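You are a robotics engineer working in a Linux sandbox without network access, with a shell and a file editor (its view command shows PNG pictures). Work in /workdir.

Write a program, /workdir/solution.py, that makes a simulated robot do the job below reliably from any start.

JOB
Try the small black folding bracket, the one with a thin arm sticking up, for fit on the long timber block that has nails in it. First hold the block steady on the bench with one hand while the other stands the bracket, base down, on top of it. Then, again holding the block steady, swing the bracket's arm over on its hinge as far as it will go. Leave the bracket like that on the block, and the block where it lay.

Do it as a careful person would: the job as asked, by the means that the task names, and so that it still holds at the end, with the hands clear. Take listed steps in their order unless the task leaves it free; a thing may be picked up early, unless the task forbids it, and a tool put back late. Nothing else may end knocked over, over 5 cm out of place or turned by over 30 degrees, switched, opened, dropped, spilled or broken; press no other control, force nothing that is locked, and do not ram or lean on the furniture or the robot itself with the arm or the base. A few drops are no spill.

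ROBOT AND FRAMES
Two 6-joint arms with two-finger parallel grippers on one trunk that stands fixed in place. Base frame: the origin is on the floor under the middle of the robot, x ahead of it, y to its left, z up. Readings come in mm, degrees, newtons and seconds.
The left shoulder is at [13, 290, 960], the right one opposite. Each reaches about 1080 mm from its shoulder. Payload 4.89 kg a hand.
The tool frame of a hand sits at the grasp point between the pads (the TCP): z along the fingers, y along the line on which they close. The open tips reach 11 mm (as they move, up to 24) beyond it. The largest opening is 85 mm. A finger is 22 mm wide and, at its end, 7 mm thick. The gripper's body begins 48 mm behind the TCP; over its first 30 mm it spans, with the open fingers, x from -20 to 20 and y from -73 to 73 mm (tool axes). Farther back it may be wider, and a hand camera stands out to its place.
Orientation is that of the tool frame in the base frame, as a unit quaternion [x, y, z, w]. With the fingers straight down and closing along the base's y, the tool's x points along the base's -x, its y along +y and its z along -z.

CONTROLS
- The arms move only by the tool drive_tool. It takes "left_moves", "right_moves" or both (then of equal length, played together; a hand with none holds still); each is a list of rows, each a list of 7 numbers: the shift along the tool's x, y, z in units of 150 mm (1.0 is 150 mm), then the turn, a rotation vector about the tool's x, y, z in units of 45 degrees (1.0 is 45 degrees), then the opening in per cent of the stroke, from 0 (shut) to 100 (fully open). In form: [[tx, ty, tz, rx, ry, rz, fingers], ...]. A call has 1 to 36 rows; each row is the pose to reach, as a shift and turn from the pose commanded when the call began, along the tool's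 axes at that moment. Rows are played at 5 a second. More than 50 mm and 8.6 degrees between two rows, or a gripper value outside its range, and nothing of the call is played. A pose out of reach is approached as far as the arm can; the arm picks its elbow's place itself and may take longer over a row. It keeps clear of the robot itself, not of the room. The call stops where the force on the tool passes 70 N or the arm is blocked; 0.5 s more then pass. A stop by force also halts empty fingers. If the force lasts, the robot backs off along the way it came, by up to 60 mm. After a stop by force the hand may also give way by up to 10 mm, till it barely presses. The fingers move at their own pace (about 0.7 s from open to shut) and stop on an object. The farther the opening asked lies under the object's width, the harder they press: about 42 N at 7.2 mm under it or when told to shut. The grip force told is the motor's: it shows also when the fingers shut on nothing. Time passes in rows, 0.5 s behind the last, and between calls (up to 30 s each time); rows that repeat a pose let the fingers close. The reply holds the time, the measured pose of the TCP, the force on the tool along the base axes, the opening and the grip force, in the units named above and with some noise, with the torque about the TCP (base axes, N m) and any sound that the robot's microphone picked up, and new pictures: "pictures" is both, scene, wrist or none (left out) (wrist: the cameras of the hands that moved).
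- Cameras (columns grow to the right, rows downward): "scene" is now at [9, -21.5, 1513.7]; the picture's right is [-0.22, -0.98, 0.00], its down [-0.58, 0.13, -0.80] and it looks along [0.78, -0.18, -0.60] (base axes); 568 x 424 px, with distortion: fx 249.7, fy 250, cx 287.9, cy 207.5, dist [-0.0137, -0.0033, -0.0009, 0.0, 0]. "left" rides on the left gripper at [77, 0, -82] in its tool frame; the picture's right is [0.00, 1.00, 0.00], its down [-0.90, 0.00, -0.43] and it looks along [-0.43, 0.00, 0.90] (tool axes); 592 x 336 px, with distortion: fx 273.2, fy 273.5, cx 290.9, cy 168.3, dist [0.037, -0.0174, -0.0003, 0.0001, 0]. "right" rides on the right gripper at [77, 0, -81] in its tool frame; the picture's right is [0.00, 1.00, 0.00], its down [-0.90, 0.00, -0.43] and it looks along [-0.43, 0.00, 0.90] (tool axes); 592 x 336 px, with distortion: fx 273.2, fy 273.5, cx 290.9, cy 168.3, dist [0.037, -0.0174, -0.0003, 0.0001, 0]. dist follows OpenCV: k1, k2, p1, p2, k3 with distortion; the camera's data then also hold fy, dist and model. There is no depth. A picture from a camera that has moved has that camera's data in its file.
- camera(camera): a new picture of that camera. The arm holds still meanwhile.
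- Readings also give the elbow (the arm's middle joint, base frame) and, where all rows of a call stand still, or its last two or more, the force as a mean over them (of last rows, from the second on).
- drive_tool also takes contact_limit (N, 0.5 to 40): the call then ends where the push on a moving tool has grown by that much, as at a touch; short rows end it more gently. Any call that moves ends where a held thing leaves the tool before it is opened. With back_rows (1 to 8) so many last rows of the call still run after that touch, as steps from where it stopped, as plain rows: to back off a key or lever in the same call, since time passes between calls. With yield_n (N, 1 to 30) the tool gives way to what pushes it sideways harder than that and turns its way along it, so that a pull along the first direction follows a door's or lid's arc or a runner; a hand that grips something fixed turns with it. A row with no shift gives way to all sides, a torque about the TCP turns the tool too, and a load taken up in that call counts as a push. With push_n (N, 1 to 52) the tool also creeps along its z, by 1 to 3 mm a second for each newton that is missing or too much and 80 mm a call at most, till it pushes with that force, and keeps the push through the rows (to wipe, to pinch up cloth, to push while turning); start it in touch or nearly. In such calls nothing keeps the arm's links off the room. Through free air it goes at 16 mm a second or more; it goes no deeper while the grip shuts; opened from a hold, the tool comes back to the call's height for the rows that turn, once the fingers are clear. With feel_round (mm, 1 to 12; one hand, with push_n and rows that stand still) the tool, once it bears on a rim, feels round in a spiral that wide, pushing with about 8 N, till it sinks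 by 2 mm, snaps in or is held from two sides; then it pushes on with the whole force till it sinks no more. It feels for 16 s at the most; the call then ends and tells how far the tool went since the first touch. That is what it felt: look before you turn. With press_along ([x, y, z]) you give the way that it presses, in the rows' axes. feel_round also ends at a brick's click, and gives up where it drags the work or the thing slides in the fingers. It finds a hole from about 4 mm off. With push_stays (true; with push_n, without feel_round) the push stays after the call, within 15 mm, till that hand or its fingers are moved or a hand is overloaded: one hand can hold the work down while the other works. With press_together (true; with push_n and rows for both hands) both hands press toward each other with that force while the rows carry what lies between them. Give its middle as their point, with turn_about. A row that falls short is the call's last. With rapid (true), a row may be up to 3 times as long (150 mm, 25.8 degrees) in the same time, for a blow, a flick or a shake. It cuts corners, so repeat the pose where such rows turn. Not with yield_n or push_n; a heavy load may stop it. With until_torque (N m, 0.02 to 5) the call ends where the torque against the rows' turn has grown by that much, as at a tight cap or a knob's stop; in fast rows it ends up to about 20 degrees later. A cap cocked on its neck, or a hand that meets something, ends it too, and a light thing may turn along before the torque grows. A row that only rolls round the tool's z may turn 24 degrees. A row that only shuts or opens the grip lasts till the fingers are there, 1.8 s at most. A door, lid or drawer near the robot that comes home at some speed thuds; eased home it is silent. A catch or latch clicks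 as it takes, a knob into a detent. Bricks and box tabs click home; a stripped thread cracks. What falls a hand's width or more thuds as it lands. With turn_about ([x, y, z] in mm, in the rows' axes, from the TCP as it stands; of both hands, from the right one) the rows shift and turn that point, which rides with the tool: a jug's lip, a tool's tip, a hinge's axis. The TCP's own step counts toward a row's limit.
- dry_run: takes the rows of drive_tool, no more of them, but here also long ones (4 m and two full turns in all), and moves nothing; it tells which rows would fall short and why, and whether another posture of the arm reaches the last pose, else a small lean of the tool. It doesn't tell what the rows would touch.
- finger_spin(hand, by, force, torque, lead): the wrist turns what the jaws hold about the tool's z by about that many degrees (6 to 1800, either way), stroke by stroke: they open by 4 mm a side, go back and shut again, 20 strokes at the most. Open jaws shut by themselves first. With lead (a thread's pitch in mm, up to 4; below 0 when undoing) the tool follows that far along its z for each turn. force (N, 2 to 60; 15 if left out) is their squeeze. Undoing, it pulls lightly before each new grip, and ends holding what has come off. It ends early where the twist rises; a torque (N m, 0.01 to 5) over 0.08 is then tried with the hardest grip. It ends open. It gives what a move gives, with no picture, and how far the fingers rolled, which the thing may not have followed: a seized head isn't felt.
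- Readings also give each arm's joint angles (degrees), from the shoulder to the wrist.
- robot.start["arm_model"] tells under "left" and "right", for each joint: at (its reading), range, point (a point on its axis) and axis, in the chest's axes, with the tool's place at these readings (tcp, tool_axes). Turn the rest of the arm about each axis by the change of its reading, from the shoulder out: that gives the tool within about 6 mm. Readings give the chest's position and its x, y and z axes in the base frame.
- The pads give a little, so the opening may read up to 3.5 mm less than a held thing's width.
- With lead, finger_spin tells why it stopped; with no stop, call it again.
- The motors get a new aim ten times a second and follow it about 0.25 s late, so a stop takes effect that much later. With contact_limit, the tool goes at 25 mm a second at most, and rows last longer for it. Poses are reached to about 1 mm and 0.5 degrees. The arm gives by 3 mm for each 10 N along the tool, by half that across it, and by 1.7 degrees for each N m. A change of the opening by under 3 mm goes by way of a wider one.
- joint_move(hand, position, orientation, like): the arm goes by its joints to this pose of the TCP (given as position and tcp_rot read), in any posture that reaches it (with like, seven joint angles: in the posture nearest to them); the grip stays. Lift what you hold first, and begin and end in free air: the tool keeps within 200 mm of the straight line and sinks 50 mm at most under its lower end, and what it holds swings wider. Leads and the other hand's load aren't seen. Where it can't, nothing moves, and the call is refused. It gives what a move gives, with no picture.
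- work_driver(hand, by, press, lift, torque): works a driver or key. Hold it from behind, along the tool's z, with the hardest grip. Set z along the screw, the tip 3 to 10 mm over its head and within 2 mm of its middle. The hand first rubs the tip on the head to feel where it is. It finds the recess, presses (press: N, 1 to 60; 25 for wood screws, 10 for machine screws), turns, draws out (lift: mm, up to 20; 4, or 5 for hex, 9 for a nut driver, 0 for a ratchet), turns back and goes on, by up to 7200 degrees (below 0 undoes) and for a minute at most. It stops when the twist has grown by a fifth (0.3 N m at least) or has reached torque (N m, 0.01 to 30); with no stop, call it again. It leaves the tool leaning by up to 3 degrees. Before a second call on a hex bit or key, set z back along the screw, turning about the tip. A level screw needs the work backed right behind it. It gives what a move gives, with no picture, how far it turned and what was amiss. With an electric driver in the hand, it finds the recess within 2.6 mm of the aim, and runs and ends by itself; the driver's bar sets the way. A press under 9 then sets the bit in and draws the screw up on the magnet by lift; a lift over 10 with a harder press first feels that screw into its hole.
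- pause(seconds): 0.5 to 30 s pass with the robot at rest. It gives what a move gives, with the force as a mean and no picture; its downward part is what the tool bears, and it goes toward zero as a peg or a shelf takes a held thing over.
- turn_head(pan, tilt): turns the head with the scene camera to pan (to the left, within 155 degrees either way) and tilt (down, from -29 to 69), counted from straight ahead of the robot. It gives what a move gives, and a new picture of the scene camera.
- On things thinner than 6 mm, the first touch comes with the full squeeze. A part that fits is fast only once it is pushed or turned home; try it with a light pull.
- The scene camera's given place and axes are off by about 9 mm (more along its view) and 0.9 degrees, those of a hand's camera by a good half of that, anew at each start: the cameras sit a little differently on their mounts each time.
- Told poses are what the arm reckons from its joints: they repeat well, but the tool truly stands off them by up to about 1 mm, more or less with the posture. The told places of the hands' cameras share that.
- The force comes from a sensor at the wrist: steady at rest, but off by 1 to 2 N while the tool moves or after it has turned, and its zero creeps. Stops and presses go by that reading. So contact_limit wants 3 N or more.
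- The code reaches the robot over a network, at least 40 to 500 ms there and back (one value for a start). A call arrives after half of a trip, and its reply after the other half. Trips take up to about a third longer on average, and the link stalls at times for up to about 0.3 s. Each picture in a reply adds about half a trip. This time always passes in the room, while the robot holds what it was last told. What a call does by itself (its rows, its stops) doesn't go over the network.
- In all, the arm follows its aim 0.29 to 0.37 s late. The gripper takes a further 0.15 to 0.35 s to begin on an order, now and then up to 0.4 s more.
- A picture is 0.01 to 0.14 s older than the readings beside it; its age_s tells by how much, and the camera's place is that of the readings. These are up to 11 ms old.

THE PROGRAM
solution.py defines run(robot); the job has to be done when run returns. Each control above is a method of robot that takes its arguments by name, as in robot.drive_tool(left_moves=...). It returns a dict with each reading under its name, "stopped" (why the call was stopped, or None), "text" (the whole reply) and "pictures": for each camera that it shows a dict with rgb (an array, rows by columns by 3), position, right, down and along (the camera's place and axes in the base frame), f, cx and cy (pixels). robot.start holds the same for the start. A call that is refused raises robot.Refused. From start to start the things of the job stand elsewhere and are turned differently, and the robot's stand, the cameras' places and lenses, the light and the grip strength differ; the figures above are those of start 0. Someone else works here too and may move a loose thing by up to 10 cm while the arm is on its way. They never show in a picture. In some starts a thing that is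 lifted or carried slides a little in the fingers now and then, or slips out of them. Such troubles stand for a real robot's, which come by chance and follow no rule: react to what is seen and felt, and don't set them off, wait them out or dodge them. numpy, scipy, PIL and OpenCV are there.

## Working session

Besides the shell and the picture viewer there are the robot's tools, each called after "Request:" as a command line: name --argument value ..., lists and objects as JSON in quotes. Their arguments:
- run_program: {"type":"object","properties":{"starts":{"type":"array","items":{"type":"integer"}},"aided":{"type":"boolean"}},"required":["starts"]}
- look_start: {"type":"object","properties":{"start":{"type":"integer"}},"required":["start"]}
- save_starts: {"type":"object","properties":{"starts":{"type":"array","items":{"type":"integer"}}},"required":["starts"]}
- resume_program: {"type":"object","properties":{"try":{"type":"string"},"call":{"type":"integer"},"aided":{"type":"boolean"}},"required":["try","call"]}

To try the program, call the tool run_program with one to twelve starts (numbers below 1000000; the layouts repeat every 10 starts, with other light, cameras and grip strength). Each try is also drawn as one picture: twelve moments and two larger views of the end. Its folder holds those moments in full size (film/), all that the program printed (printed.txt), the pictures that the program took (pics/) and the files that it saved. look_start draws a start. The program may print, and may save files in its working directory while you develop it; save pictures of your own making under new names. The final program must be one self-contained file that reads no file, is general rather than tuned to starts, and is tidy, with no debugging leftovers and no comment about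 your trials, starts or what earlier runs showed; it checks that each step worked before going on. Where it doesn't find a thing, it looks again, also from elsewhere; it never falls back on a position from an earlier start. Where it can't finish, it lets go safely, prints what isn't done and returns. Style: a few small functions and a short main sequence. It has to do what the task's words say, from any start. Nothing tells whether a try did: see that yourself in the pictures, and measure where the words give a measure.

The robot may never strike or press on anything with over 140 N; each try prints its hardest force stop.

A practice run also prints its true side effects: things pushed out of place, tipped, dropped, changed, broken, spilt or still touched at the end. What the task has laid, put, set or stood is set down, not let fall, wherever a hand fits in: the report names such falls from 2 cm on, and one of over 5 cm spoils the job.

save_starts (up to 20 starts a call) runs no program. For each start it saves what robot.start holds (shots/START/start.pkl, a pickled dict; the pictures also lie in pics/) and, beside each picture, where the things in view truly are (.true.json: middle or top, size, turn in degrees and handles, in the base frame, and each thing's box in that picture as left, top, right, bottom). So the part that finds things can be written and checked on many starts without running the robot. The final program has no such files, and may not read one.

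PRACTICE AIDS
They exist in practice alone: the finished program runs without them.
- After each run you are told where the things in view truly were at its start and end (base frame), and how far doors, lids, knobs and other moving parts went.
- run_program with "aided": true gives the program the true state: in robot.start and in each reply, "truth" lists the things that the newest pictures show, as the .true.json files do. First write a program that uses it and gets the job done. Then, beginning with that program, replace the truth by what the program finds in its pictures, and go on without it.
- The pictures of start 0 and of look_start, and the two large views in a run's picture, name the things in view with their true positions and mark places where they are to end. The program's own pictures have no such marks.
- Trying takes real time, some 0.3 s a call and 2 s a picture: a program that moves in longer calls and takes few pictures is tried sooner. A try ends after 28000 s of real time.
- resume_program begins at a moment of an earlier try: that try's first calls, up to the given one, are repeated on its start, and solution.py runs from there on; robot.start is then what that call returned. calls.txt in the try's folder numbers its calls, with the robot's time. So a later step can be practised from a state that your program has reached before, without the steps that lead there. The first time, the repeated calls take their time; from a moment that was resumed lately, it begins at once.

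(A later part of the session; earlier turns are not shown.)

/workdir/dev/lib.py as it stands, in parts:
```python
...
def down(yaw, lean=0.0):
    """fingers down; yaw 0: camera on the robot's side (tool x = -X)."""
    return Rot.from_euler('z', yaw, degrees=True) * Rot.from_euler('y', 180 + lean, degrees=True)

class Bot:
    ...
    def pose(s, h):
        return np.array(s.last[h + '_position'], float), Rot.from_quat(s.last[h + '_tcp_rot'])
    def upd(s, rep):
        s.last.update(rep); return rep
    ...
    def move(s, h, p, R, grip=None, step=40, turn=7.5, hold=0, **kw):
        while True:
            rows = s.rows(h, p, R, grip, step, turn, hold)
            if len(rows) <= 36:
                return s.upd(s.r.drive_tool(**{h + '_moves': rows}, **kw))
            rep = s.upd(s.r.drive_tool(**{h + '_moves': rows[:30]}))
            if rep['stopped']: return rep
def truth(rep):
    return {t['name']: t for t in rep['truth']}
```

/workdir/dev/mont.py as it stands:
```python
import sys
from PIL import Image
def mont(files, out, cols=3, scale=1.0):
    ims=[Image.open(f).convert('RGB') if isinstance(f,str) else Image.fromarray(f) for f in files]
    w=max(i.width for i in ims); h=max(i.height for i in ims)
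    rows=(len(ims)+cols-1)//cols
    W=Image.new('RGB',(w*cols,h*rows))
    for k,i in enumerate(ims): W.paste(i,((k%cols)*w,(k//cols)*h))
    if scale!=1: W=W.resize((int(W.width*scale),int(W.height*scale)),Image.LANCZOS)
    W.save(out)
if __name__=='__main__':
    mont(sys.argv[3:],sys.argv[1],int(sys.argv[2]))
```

View /workdir/m0.png

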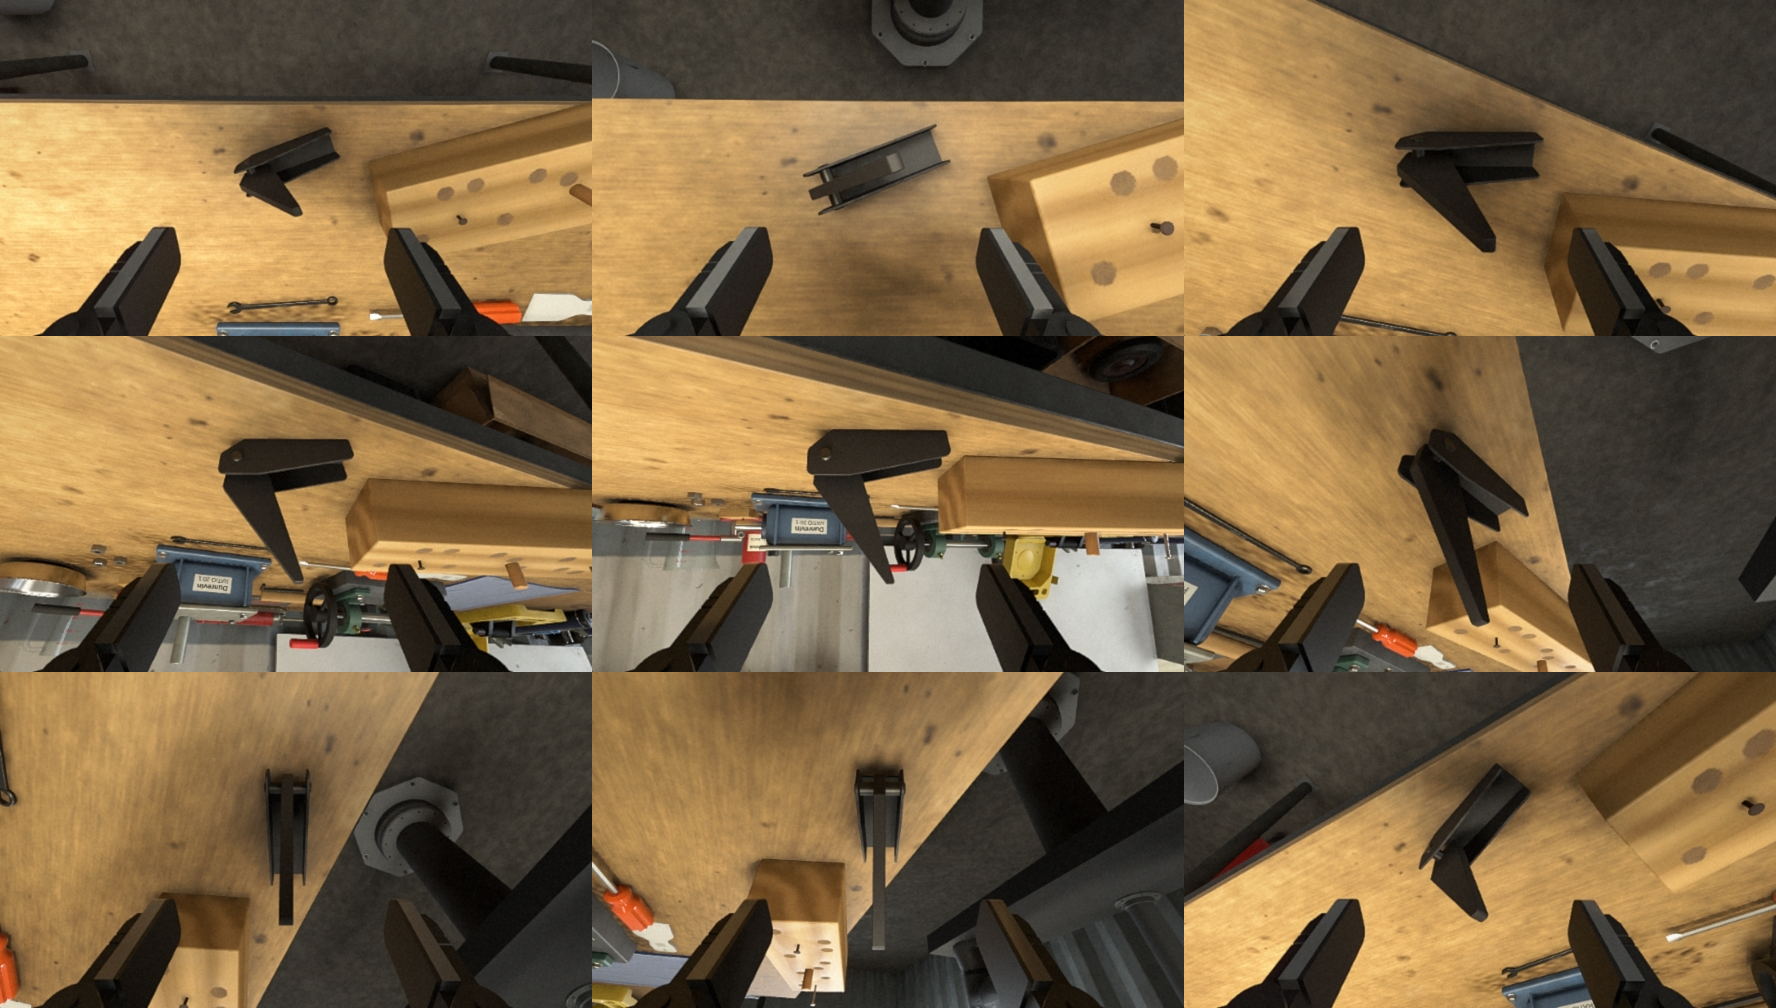

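View /workdir/m1.png

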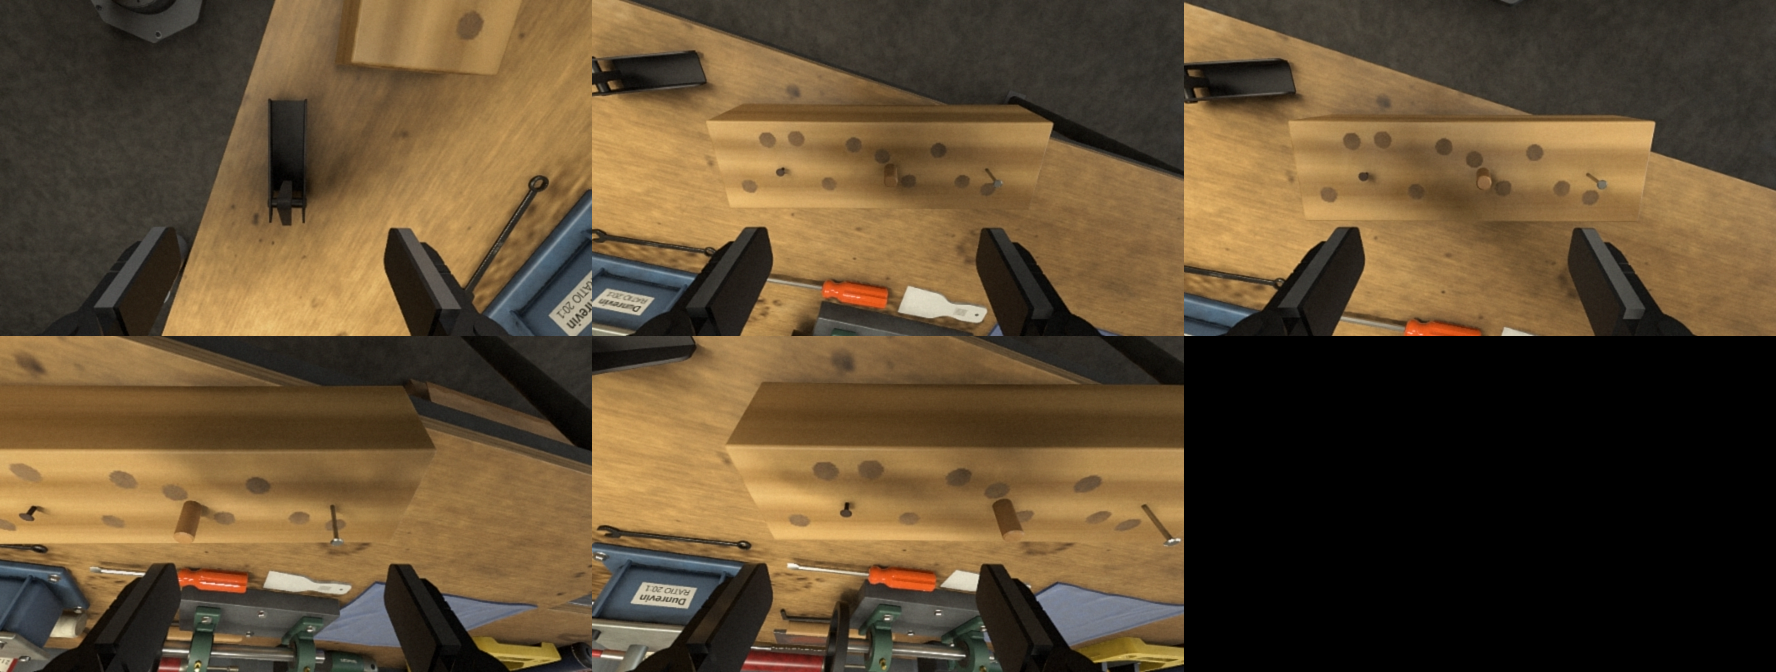

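```bash
cd /workdir; cat > dev/t1.py <<'EOF'
import pickle, numpy as np, cv2, sys
sys.path.insert(0,'dev')
from mont import mont
S=pickle.load(open('runs/002_start0/survey.pkl','rb'))
def project(p,P):
    d=np.asarray(P,float)-p['position']
    z=d@p['along']; x=d@p['right']/z; y=d@p['down']/z
    k1,k2,p1,p2,k3=p['dist']; r=x*x+y*y; g=1+k1*r+k2*r*r+k3*r**3
    return np.stack([p['f']*(x*g+2*p1*x*y+p2*(r+2*x*x))+p['cx'],p['fy']*(y*g+p1*(r+2*y*y)+2*p2*x*y)+p['cy']],-1)
c,s=np.cos(np.radians(111.7)),np.sin(np.radians(111.7))
R=np.array([[c,-s,0],[s,c,0],[0,0,1]]);O=np.array([637,-175,940.])
ims=[]
def rect(p,f,W,H,sc=6):
    u,v=np.meshgrid(np.arange(W*sc)/sc,np.arange(H*sc)/sc)
    uv=project(p,f(u,v)@R.T+O).astype(np.float32)
    im=cv2.remap(p['rgb'],uv[...,0],uv[...,1],cv2.INTER_CUBIC)
    im=(255*(im/255.)**0.5).astype(np.uint8)
    for k in range(0,W,10): cv2.line(im,(k*sc,0),(k*sc,H*sc),(0,255,0) if k==70 else (90,140,200),1)
    for k in range(0,H,10): cv2.line(im,(0,k*sc),(W*sc,k*sc),(0,255,0) if k==120 else (90,140,200),1)
    return im
for i,y in [(4,16),(4,5),(3,16),(3,5)]:
    ims.append(rect(S[i]['pictures']['right'],lambda u,v:np.stack([u-70,u*0+y,120-v],-1),140,130,5))
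mont(ims,'m0.png',2)
ims=[]
for i,box in [(1,(200,100,380,240)),(9,(200,90,380,230)),(6,(200,90,380,260)),(7,(200,90,380,285)),(5,(190,80,370,300)),(2,(190,110,370,260))]:
    im=S[i]['pictures']['right']['rgb'][box[1]:box[3],box[0]:box[2]]
    ims.append(cv2.resize((255*(im/255.)**0.5).astype(np.uint8),None,fx=3,fy=3,interpolation=cv2.INTER_CUBIC))
mont(ims,'m1.png',3)
EOF
python dev/t1.py
```

```text
(no output)
```

View /workdir/m0.png

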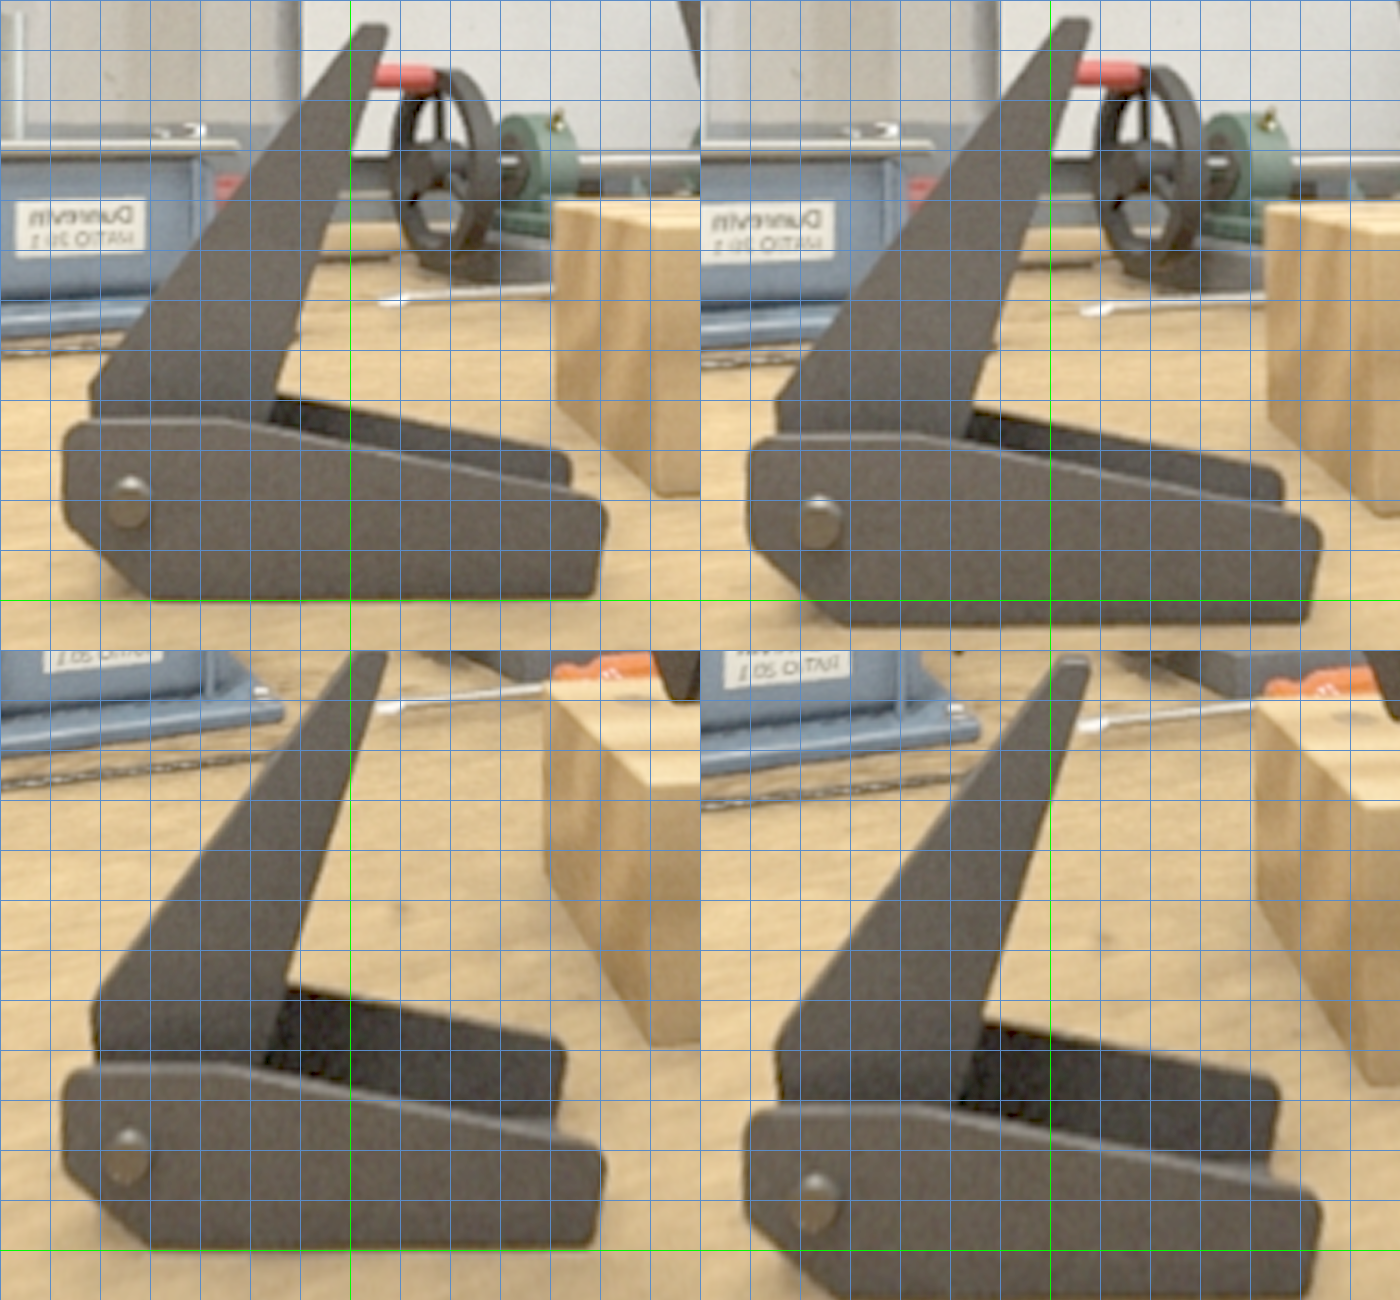

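View /workdir/m1.png

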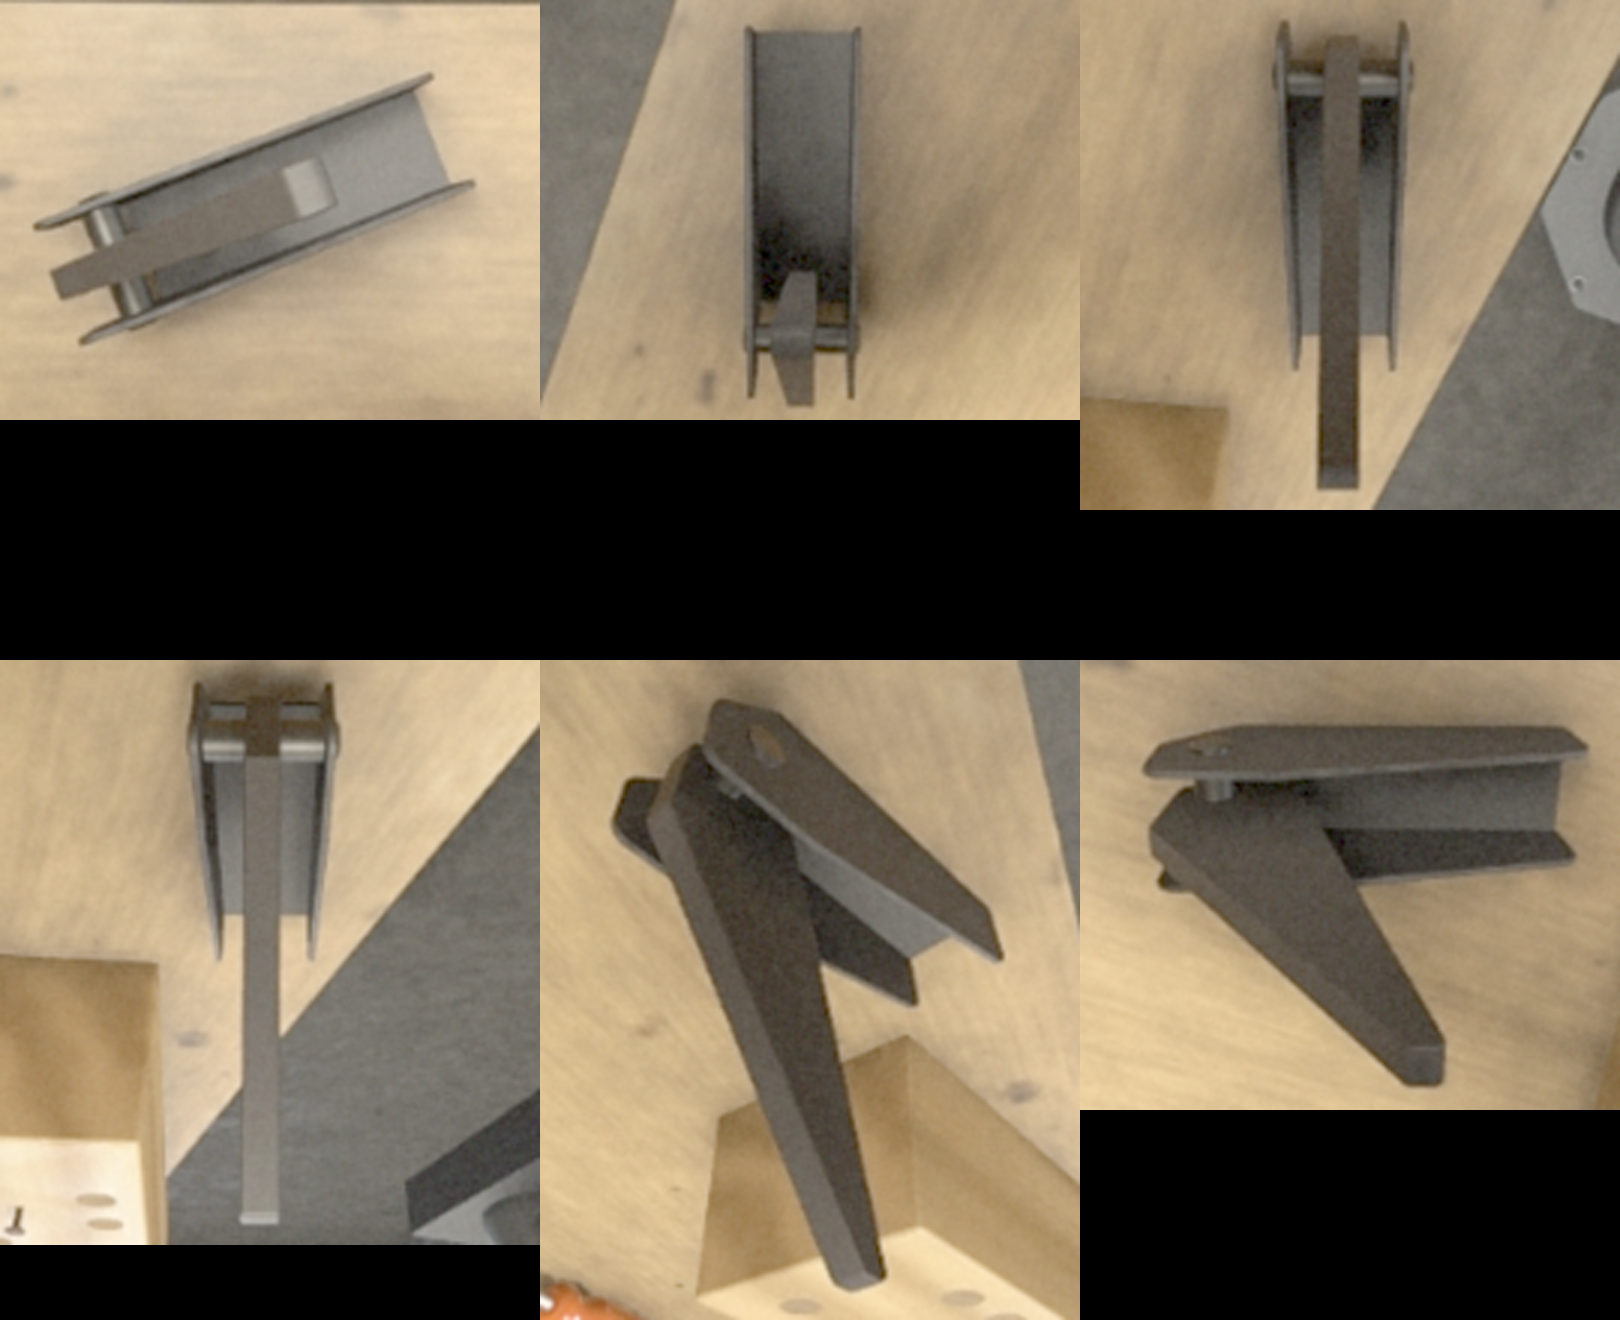

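```bash
cd /workdir; cat dev/lib.py > solution.py; cat >> solution.py <<'EOF'
def unit(a): return np.array([np.cos(np.radians(a)), np.sin(np.radians(a)), 0])
def wrap(a, m=360): return (a + m / 2) % m - m / 2
def show(tag, rep, h):
    print(tag, rep['t'], rep[h + '_position'], rep[h + '_ft_force'], rep[h + '_wrist_torque'], rep[h + '_gripper_width'], rep['stopped'], 'L', rep['left_position'], rep['left_ft_force'])
def run(robot):
    b = Bot(robot); T = truth(robot.start); Z = np.array([0, 0, 1.])
    bl = np.array(T['timber block']['centre']); by = 90 + wrap(T['timber block']['yaw'] - 90, 180); top = 1010
    br = np.array(T['folding bracket']['centre']); br[2] = 940; ry = T['folding bracket']['yaw']
    u = unit(by); bl[2] = top
    hold = bl + u * 127 - unit(by - 90) * 20
    R = down(by - 90)
    show('above', b.move('left', hold + Z * 90, R, grip=0), 'left')
    show('near', b.move('left', hold + Z * 36, R), 'left')
    show('touch', b.move('left', hold + Z * 15, R, contact_limit=5), 'left')
    rep = b.upd(robot.drive_tool(left_moves=[[0, 0, 0, 0, 0, 0, 0]] * 10, push_n=15, push_stays=True)); print(rep['text'])
    gy = wrap(ry, 180)
    g = br + unit(ry) * -11 + Z * 85
    show('pre', b.move('right', g + Z * 90, down(gy), grip=60, pictures='wrist'), 'right')
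    show('at', b.move('right', g, down(gy), pictures='wrist'), 'right')
    show('grip', b.move('right', g, down(gy), grip=0, hold=3, pictures='wrist'), 'right')
    show('lift', b.move('right', g + Z * 125, down(gy), step=25, hold=3, pictures='wrist'), 'right')
    py = min([by + 45 + 90 * k for k in range(-4, 4)], key=lambda a: abs(a - gy) + abs(a))
    ny = ry + py - gy
    tgt = bl - u * 42 + unit(ny) * (-7.5 - 11) + Z * 85
    show('over', b.move('right', tgt + Z * 55, down(py), step=25, hold=3, pictures='both'), 'right')
    show('near', b.move('right', tgt + Z * 15, down(py), step=25, hold=3, pictures='wrist'), 'right')
    rep = b.move('right', tgt - Z * 8, down(py), step=3, contact_limit=4, pictures='wrist'); show('down', rep, 'right'); print(rep['text']); print(tgt)
    p, R = b.pose('right')
    show('open', b.move('right', p, R, grip=50, hold=3, pictures='wrist'), 'right')
    rep = b.move('right', p + Z * 80, R, pictures='both'); show('up', rep, 'right')
    print(truth(rep)['folding bracket'], truth(rep)['bracket arm'], ny, tgt + unit(ny) * 11)
EOF
```

```text
(no output)
```

Request:
run_program --starts '[0]' --aided true

```text
start 0: the program ran to its end; ended at 27 s after 13 calls; force stops 0; side effects: timber block is still touched; picture: runs/003_start0/film.png
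truly, at the start (base frame, mm): timber block middle [642.0, 71.0, 975.0], turned -73.0 degrees; folding bracket middle [637.0, -175.0, 958.0], turned 112.0 degrees; bracket arm middle [645.0, -195.0, 995.0], turned to 0.0 degrees (shut 0.0, open 55.0); started nail middle [613.0, 167.0, 1017.0], slid to 0.0 (shut 0.0, open 28.0); beech dowel middle [639.0, 81.0, 1010.0], slid to 0.0 (shut 0.0, open 25.0); rusty nail middle [668.0, -15.0, 998.0], slid to 0.0 (shut 0.0, open 30.0)
truly, at the end (base frame, mm): timber block middle [642.0, 71.0, 975.0], turned -73.0 degrees; folding bracket middle [661.0, 27.0, 1028.0], turned 152.0 degrees; bracket arm middle [680.0, 17.0, 1065.0], turned to 0.6 degrees (shut 0.0, open 55.0); started nail middle [613.0, 167.0, 1017.0], slid to -0.0 (shut 0.0, open 28.0); beech dowel middle [639.0, 80.0, 1010.0], slid to 0.0 (shut 0.0, open 25.0); rusty nail middle [668.0, -15.0, 998.0], slid to -0.0 (shut 0.0, open 30.0); broad plastic scraper middle [876.0, 248.0, 942.0], turned -87.0 degrees; orange flat screwdriver middle [880.0, 48.0, 953.0], turned -86.0 degrees; shaft handwheel middle [1000.0, 97.0, 1019.0], turned to -0.0 degrees (shut 0.0, open 360.0); black combination spanner middle [876.0, -184.0, 942.0], turned -84.0 degrees; gearbox cover middle [990.0, -190.0, 1028.0], slid to 0.0 (shut -1.0, open 1.0); filler pipe middle [1015.0, -220.0, 1067.0], turned to 0.0 degrees (shut 0.0, open 180.0)
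truly, parts that move: bracket arm turns from 0 (shut) to 55 (open) degrees: 0 at the start, 0 to 0.6 on the way, 0.6 at the end; started nail slides from 0 (shut) to 28 (open) mm: 0 at the start, 0 to 0 on the way, -0 at the end; beech dowel slides from 0 (shut) to 25 (open) mm: 0 at the start, 0 to 0 on the way, 0 at the end; rusty nail slides from 0 (shut) to 30 (open) mm: 0 at the start, 0 to 0 on the way, -0 at the end; shaft handwheel turns from 0 (shut) to 360 (open) degrees: -0 at the start, -0 to -0 on the way, -0 at the end; socket cap screw turns from 0 (shut) to 360 (open) degrees: 0 at the start, 0 to 0 on the way, 0 at the end; gearbox cover slides from -1 (shut) to 1 (open) mm: 0 at the start, 0 to 0 on the way, 0 at the end; filler pipe turns from 0 (shut) to 180 (open) degrees: 0 at the start, 0 to 0 on the way, 0 at the end
1 None L [586.2, 186.1, 1033.8] [-1.5, 1.5, 14.9]
grip 13.3 [641.2, -185.3, 1025.3] [2.8, -4.4, -0.1] [0.6, 0.37, 0.11] 7.9 None L [586.2, 186.1, 1033.8] [-1.7, 1.2, 15.2]
lift 15.8 [641.4, -185.1, 1150.0] [2.3, -3.2, -4.1] [0.45, 0.34, 0.09] 7.9 None L [586.3, 186.1, 1033.8] [-1.7, 1.2, 15.7]
over 19.1 [670.9, 22.3, 1149.5] [1.0, -2.5, -2.2] [0.36, 0.13, 0.04] 7.9 None L [586.3, 186.2, 1033.8] [-1.8, 0.3, 16.2]
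near 21.1 [670.9, 21.8, 1109.7] [0.3, -2.5, -2.6] [0.36, 0.03, 0.05] 7.9 None L [586.4, 186.1, 1033.8] [-2.1, 1.1, 15.8]
down 23.4 [671.0, 22.3, 1095.0] [0.8, 1.4, -3.1] [-0.19, 0.11, 0.0] 7.9 stopped in row 8 (right hand): the force on the tool changed by as much as was asked; the commanded pose now lies on the row's line, as far along as the tool got L [586.4, 186.1, 1033.8] [-2.1, 1.1, 15.9]
t: 23.4
left_position: [586.4, 186.1, 1033.8]
left_tcp_rot: [-0.147, 0.989, -0.002, 0.002]
left_ft_force: [-2.1, 1.1, 15.9]
left_still pressing with: 15
left_wrist_torque: [-0.07, 0.17, 0.01]
left_gripper_width: 0.0
left_grip_force: 31.6
left_joint angles: [10.4, 10.9, 0.0, 94.2, 105.4, 89.8, 27.4]
left_elbow: [138.0, 399.0, 1377.0]
right_position: [671.0, 22.3, 1095.0]
right_tcp_rot: [0.242, 0.97, 0.0, 0.002]
right_ft_force: [0.8, 1.4, -3.1]
right_wrist_torque: [-0.19, 0.11, 0.0]
right_gripper_width: 7.9
right_grip_force: 42.2
right_joint angles: [25.7, 36.3, 0.0, 48.8, 85.2, 90.2, 53.7]
right_elbow: [282.9, -304.9, 1303.2]
right joints allow a turn about the tool's z of: [120.0, -220.0]
chest position: [-0.3, -0.1, 960.0]
chest axes: [[1.0, 0.0, 0.0002], [0.0, 1.0, 0.0], [-0.0002, 0.0, 1.0]]
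head pan, tilt: [-12.7, 36.7]
stopped in row 8 (right hand): the force on the tool changed by as much as was asked; the commanded pose now lies on the row's line, as far along as the tool got
[ 670.61414207   22.14997634 1095.        ]
open 25.6 [670.2, 22.1, 1095.0] [1.7, 0.9, 0.1] [-0.1, 0.26, 0.0] 42.0 None L [586.4, 186.1, 1033.8] [-0.9, 0.9, 15.6]
up 27.1 [670.9, 22.6, 1175.4] [0.4, 0.6, -1.0] [-0.07, 0.08, 0.01] 42.0 None L [586.4, 186.1, 1033.8] [-2.5, 1.1, 17.1]
{'name': 'folding bracket', 'centre': [661.0, 27.0, 1028.0], 'size': [108.0, 32.0, 36.0], 'yaw': 152.0, 'tilt': 0, 'foot_top_z': [1010.0, 1046.0]} {'name': 'bracket arm', 'centre': [680.0, 17.0, 1065.0], 'handles': [[664.0, 35.0, 1095.0]], 'moves': 'turns', 'axis': [-0.47, -0.88, 0.0], 'pivot': [696.0, 8.0, 1030.0], 'now': 0.6, 'shut_open': [0.0, 55.0]} 152.0 [ 660.90171854   27.31416353 1095.        ]
```

```bash
cd /workdir; cat runs/003_start0/printed.txt | grep -v '^left_\|^right_\|^chest' | cut -c1-200; cat runs/003_start0/calls.txt | cut -c1-160; python dev/mont.py m0.png 3 $(ls runs/003_start0/pics/*right.png | tail -9)
```

```text
above 1.8 [586.2, 187.1, 1099.4] [0.1, -0.3, 0.7] [0.0, 0.01, 0.03] 0.0 None L [586.2, 187.1, 1099.4] [0.1, -0.3, 0.7]
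near 3.0 [585.1, 186.2, 1046.2] [-0.3, -0.4, 0.3] [0.03, -0.05, 0.04] 0.0 None L [585.1, 186.2, 1046.2] [-0.3, -0.4, 0.3]
touch 4.6 [586.2, 186.1, 1033.8] [-0.2, 0.3, 1.1] [-0.02, 0.03, 0.01] 0.0 stopped in row 1 (left hand): the force on the tool changed by as much as was asked; the commanded pose now lies on the row's 
t: 7.4
left joints allow a turn about the tool's z of: [200.0, -140.0]
head pan, tilt: [-12.7, 36.7]
pre 10.2 [640.9, -185.3, 1114.9] [1.8, -4.2, -0.8] [0.62, 0.28, 0.09] 51.1 None L [586.2, 186.1, 1033.8] [-2.3, 1.0, 15.1]
at 11.6 [641.4, -184.9, 1024.8] [1.9, -3.3, -0.7] [0.48, 0.28, 0.11] 51.1 None L [586.2, 186.1, 1033.8] [-1.5, 1.5, 14.9]
grip 13.3 [641.2, -185.3, 1025.3] [2.8, -4.4, -0.1] [0.6, 0.37, 0.11] 7.9 None L [586.2, 186.1, 1033.8] [-1.7, 1.2, 15.2]
lift 15.8 [641.4, -185.1, 1150.0] [2.3, -3.2, -4.1] [0.45, 0.34, 0.09] 7.9 None L [586.3, 186.1, 1033.8] [-1.7, 1.2, 15.7]
over 19.1 [670.9, 22.3, 1149.5] [1.0, -2.5, -2.2] [0.36, 0.13, 0.04] 7.9 None L [586.3, 186.2, 1033.8] [-1.8, 0.3, 16.2]
near 21.1 [670.9, 21.8, 1109.7] [0.3, -2.5, -2.6] [0.36, 0.03, 0.05] 7.9 None L [586.4, 186.1, 1033.8] [-2.1, 1.1, 15.8]
down 23.4 [671.0, 22.3, 1095.0] [0.8, 1.4, -3.1] [-0.19, 0.11, 0.0] 7.9 stopped in row 8 (right hand): the force on the tool changed by as much as was asked; the commanded pose now lies on the row's l
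t: 23.4
right joints allow a turn about the tool's z of: [120.0, -220.0]
head pan, tilt: [-12.7, 36.7]
stopped in row 8 (right hand): the force on the tool changed by as much as was asked; the commanded pose now lies on the row's line, as far along as the tool got
[ 670.61414207   22.14997634 1095.        ]
open 25.6 [670.2, 22.1, 1095.0] [1.7, 0.9, 0.1] [-0.1, 0.26, 0.0] 42.0 None L [586.4, 186.1, 1033.8] [-0.9, 0.9, 15.6]
up 27.1 [670.9, 22.6, 1175.4] [0.4, 0.6, -1.0] [-0.07, 0.08, 0.01] 42.0 None L [586.4, 186.1, 1033.8] [-2.5, 1.1, 17.1]
{'name': 'folding bracket', 'centre': [661.0, 27.0, 1028.0], 'size': [108.0, 32.0, 36.0], 'yaw': 152.0, 'tilt': 0, 'foot_top_z': [1010.0, 1046.0]} {'name': 'bracket arm', 'centre': [680.0, 17.0, 1065.
1 1.8 s drive_tool
2 3.0 s drive_tool
3 4.6 s drive_tool
4 7.4 s drive_tool
5 10.2 s drive_tool
6 11.6 s drive_tool
7 13.3 s drive_tool
8 15.8 s drive_tool
9 19.1 s drive_tool
10 21.1 s drive_tool
11 23.4 s drive_tool
12 25.6 s drive_tool
13 27.1 s drive_tool
```

View /workdir/runs/003_start0/film.png

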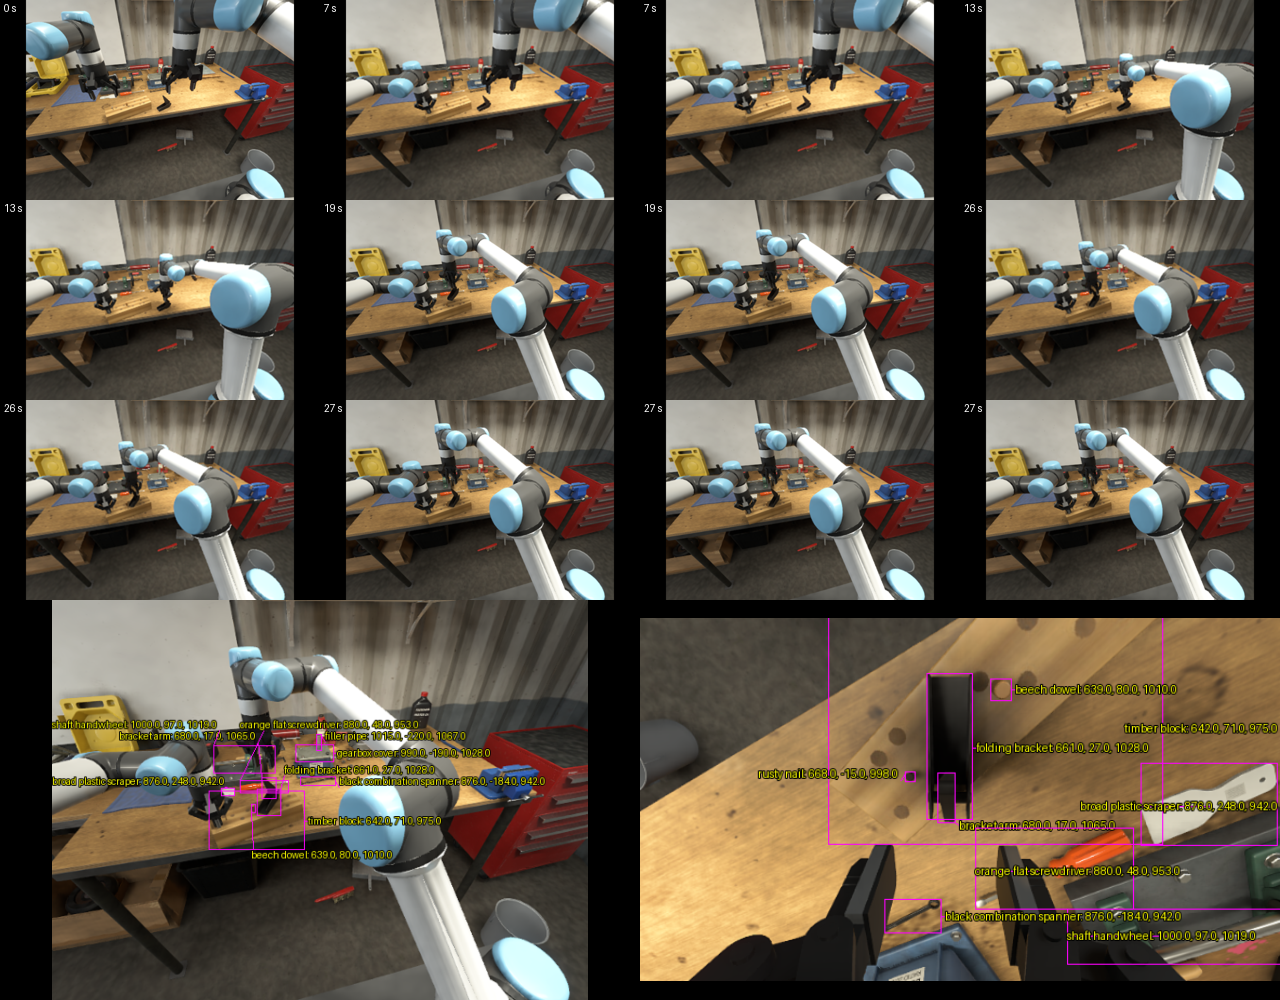

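View /workdir/m0.png

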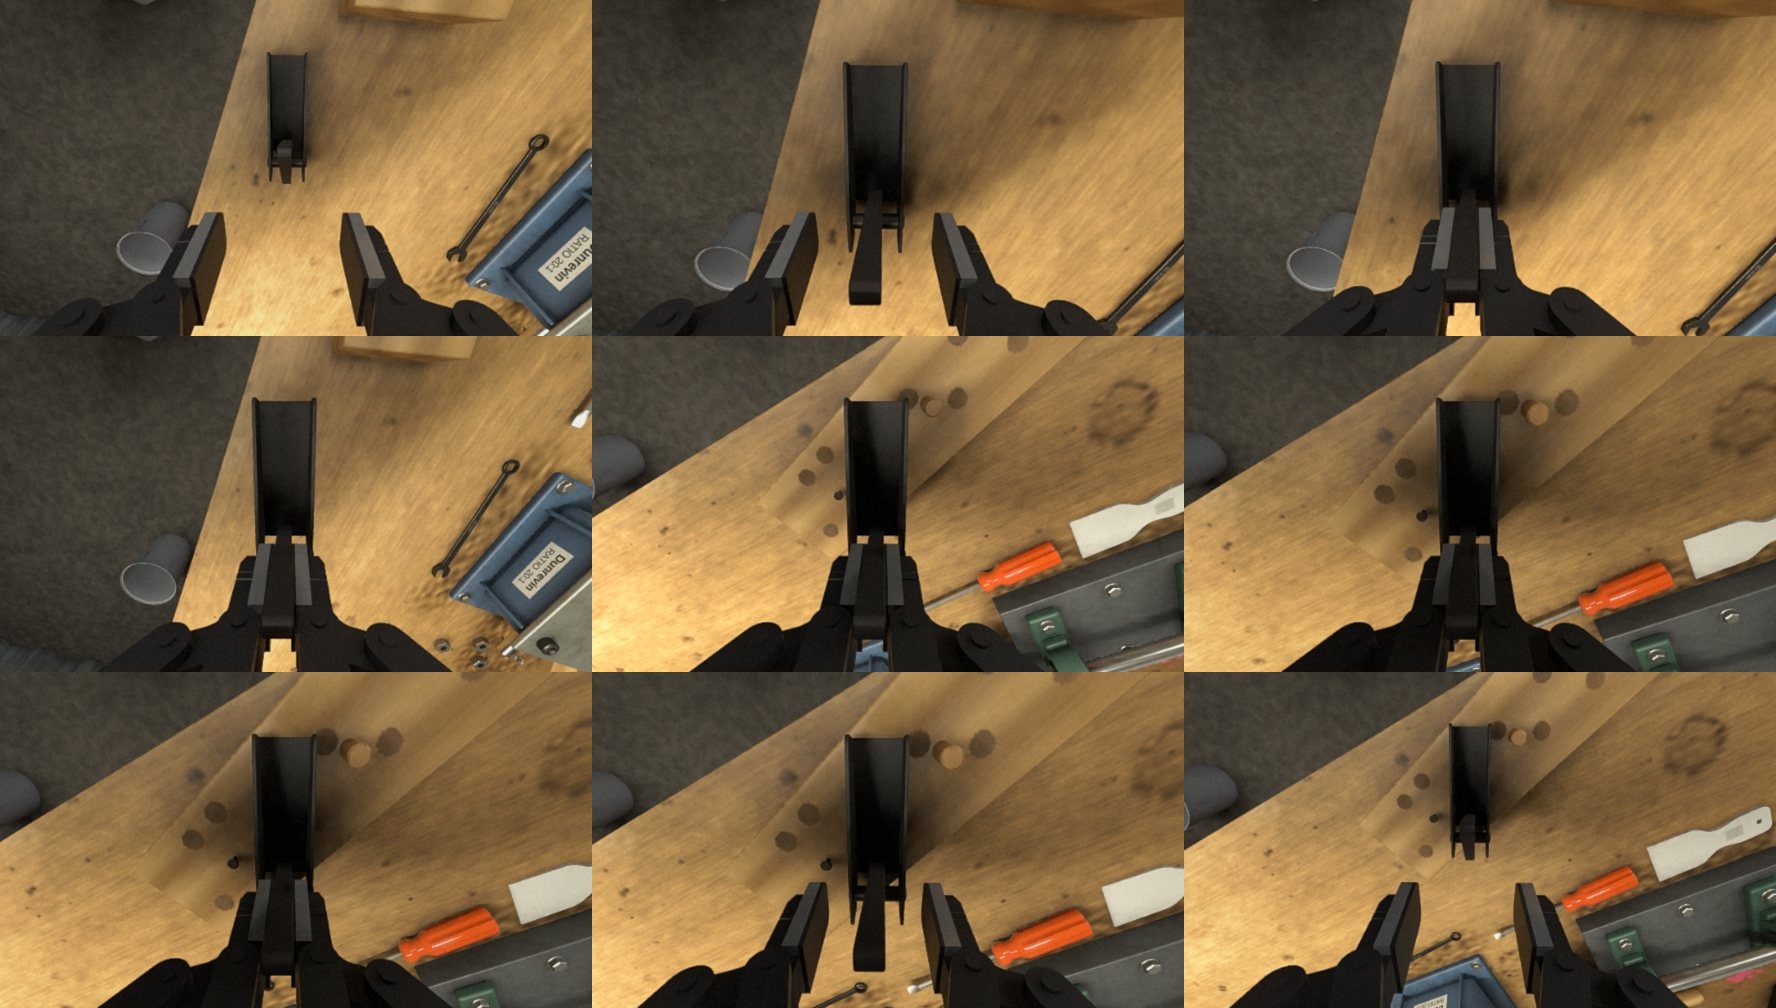

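```bash
cd /workdir; cat >> dev/lib.py <<'EOF'
def unit(a): return np.array([np.cos(np.radians(a)), np.sin(np.radians(a)), 0])
def wrap(a, m=360): return (a + m / 2) % m - m / 2
def show(tag, rep, h):
    print(tag, rep['t'], rep[h + '_position'], rep[h + '_ft_force'], rep[h + '_wrist_torque'], rep[h + '_gripper_width'], (rep['stopped'] or '')[:60], 'L', rep['left_ft_force'])
    if rep.get('pictures') and 'truth' in rep:
        T = truth(rep)
        if 'folding bracket' in T: print('      ', [T['folding bracket'][k] for k in ('centre', 'yaw', 'tilt')], T.get('bracket arm', {}).get('now'))
Z = np.array([0, 0, 1.])
EOF
cat dev/lib.py > solution.py; cat >> solution.py <<'EOF'
def run(robot):
    b = Bot(robot)
    br = np.array([661, 27, 1010.]); ry = 152; e = unit(ry); R = down(-28)
    def tcp(a):
        c, s = np.cos(np.radians(a)), np.sin(np.radians(a))
        x, z = 25.4, 69.4
        return br + e * (-40 + x * c + z * s - 11) + Z * (20 - x * s + z * c + 24)
    show('pre', b.move('right', tcp(0) + Z * 50 - e * 8, R, grip=0, hold=3, pictures='wrist'), 'right')
    for a in [-8, -4, 0, 4, 8, 12, 18, 25, 32, 40, 46, 50, 53, 55, 57]:
        show(a, b.move('right', tcp(a), R, step=5, hold=2, pictures='wrist'), 'right')
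    p, _ = b.pose('right')
    show('up', b.move('right', p + Z * 100, R, pictures='wrist'), 'right')
    show('side', b.move('right', br + Z * 130 - unit(62) * 40, down(62, -10), grip=100, pictures='wrist'), 'right')
EOF
```

```text
(no output)
```

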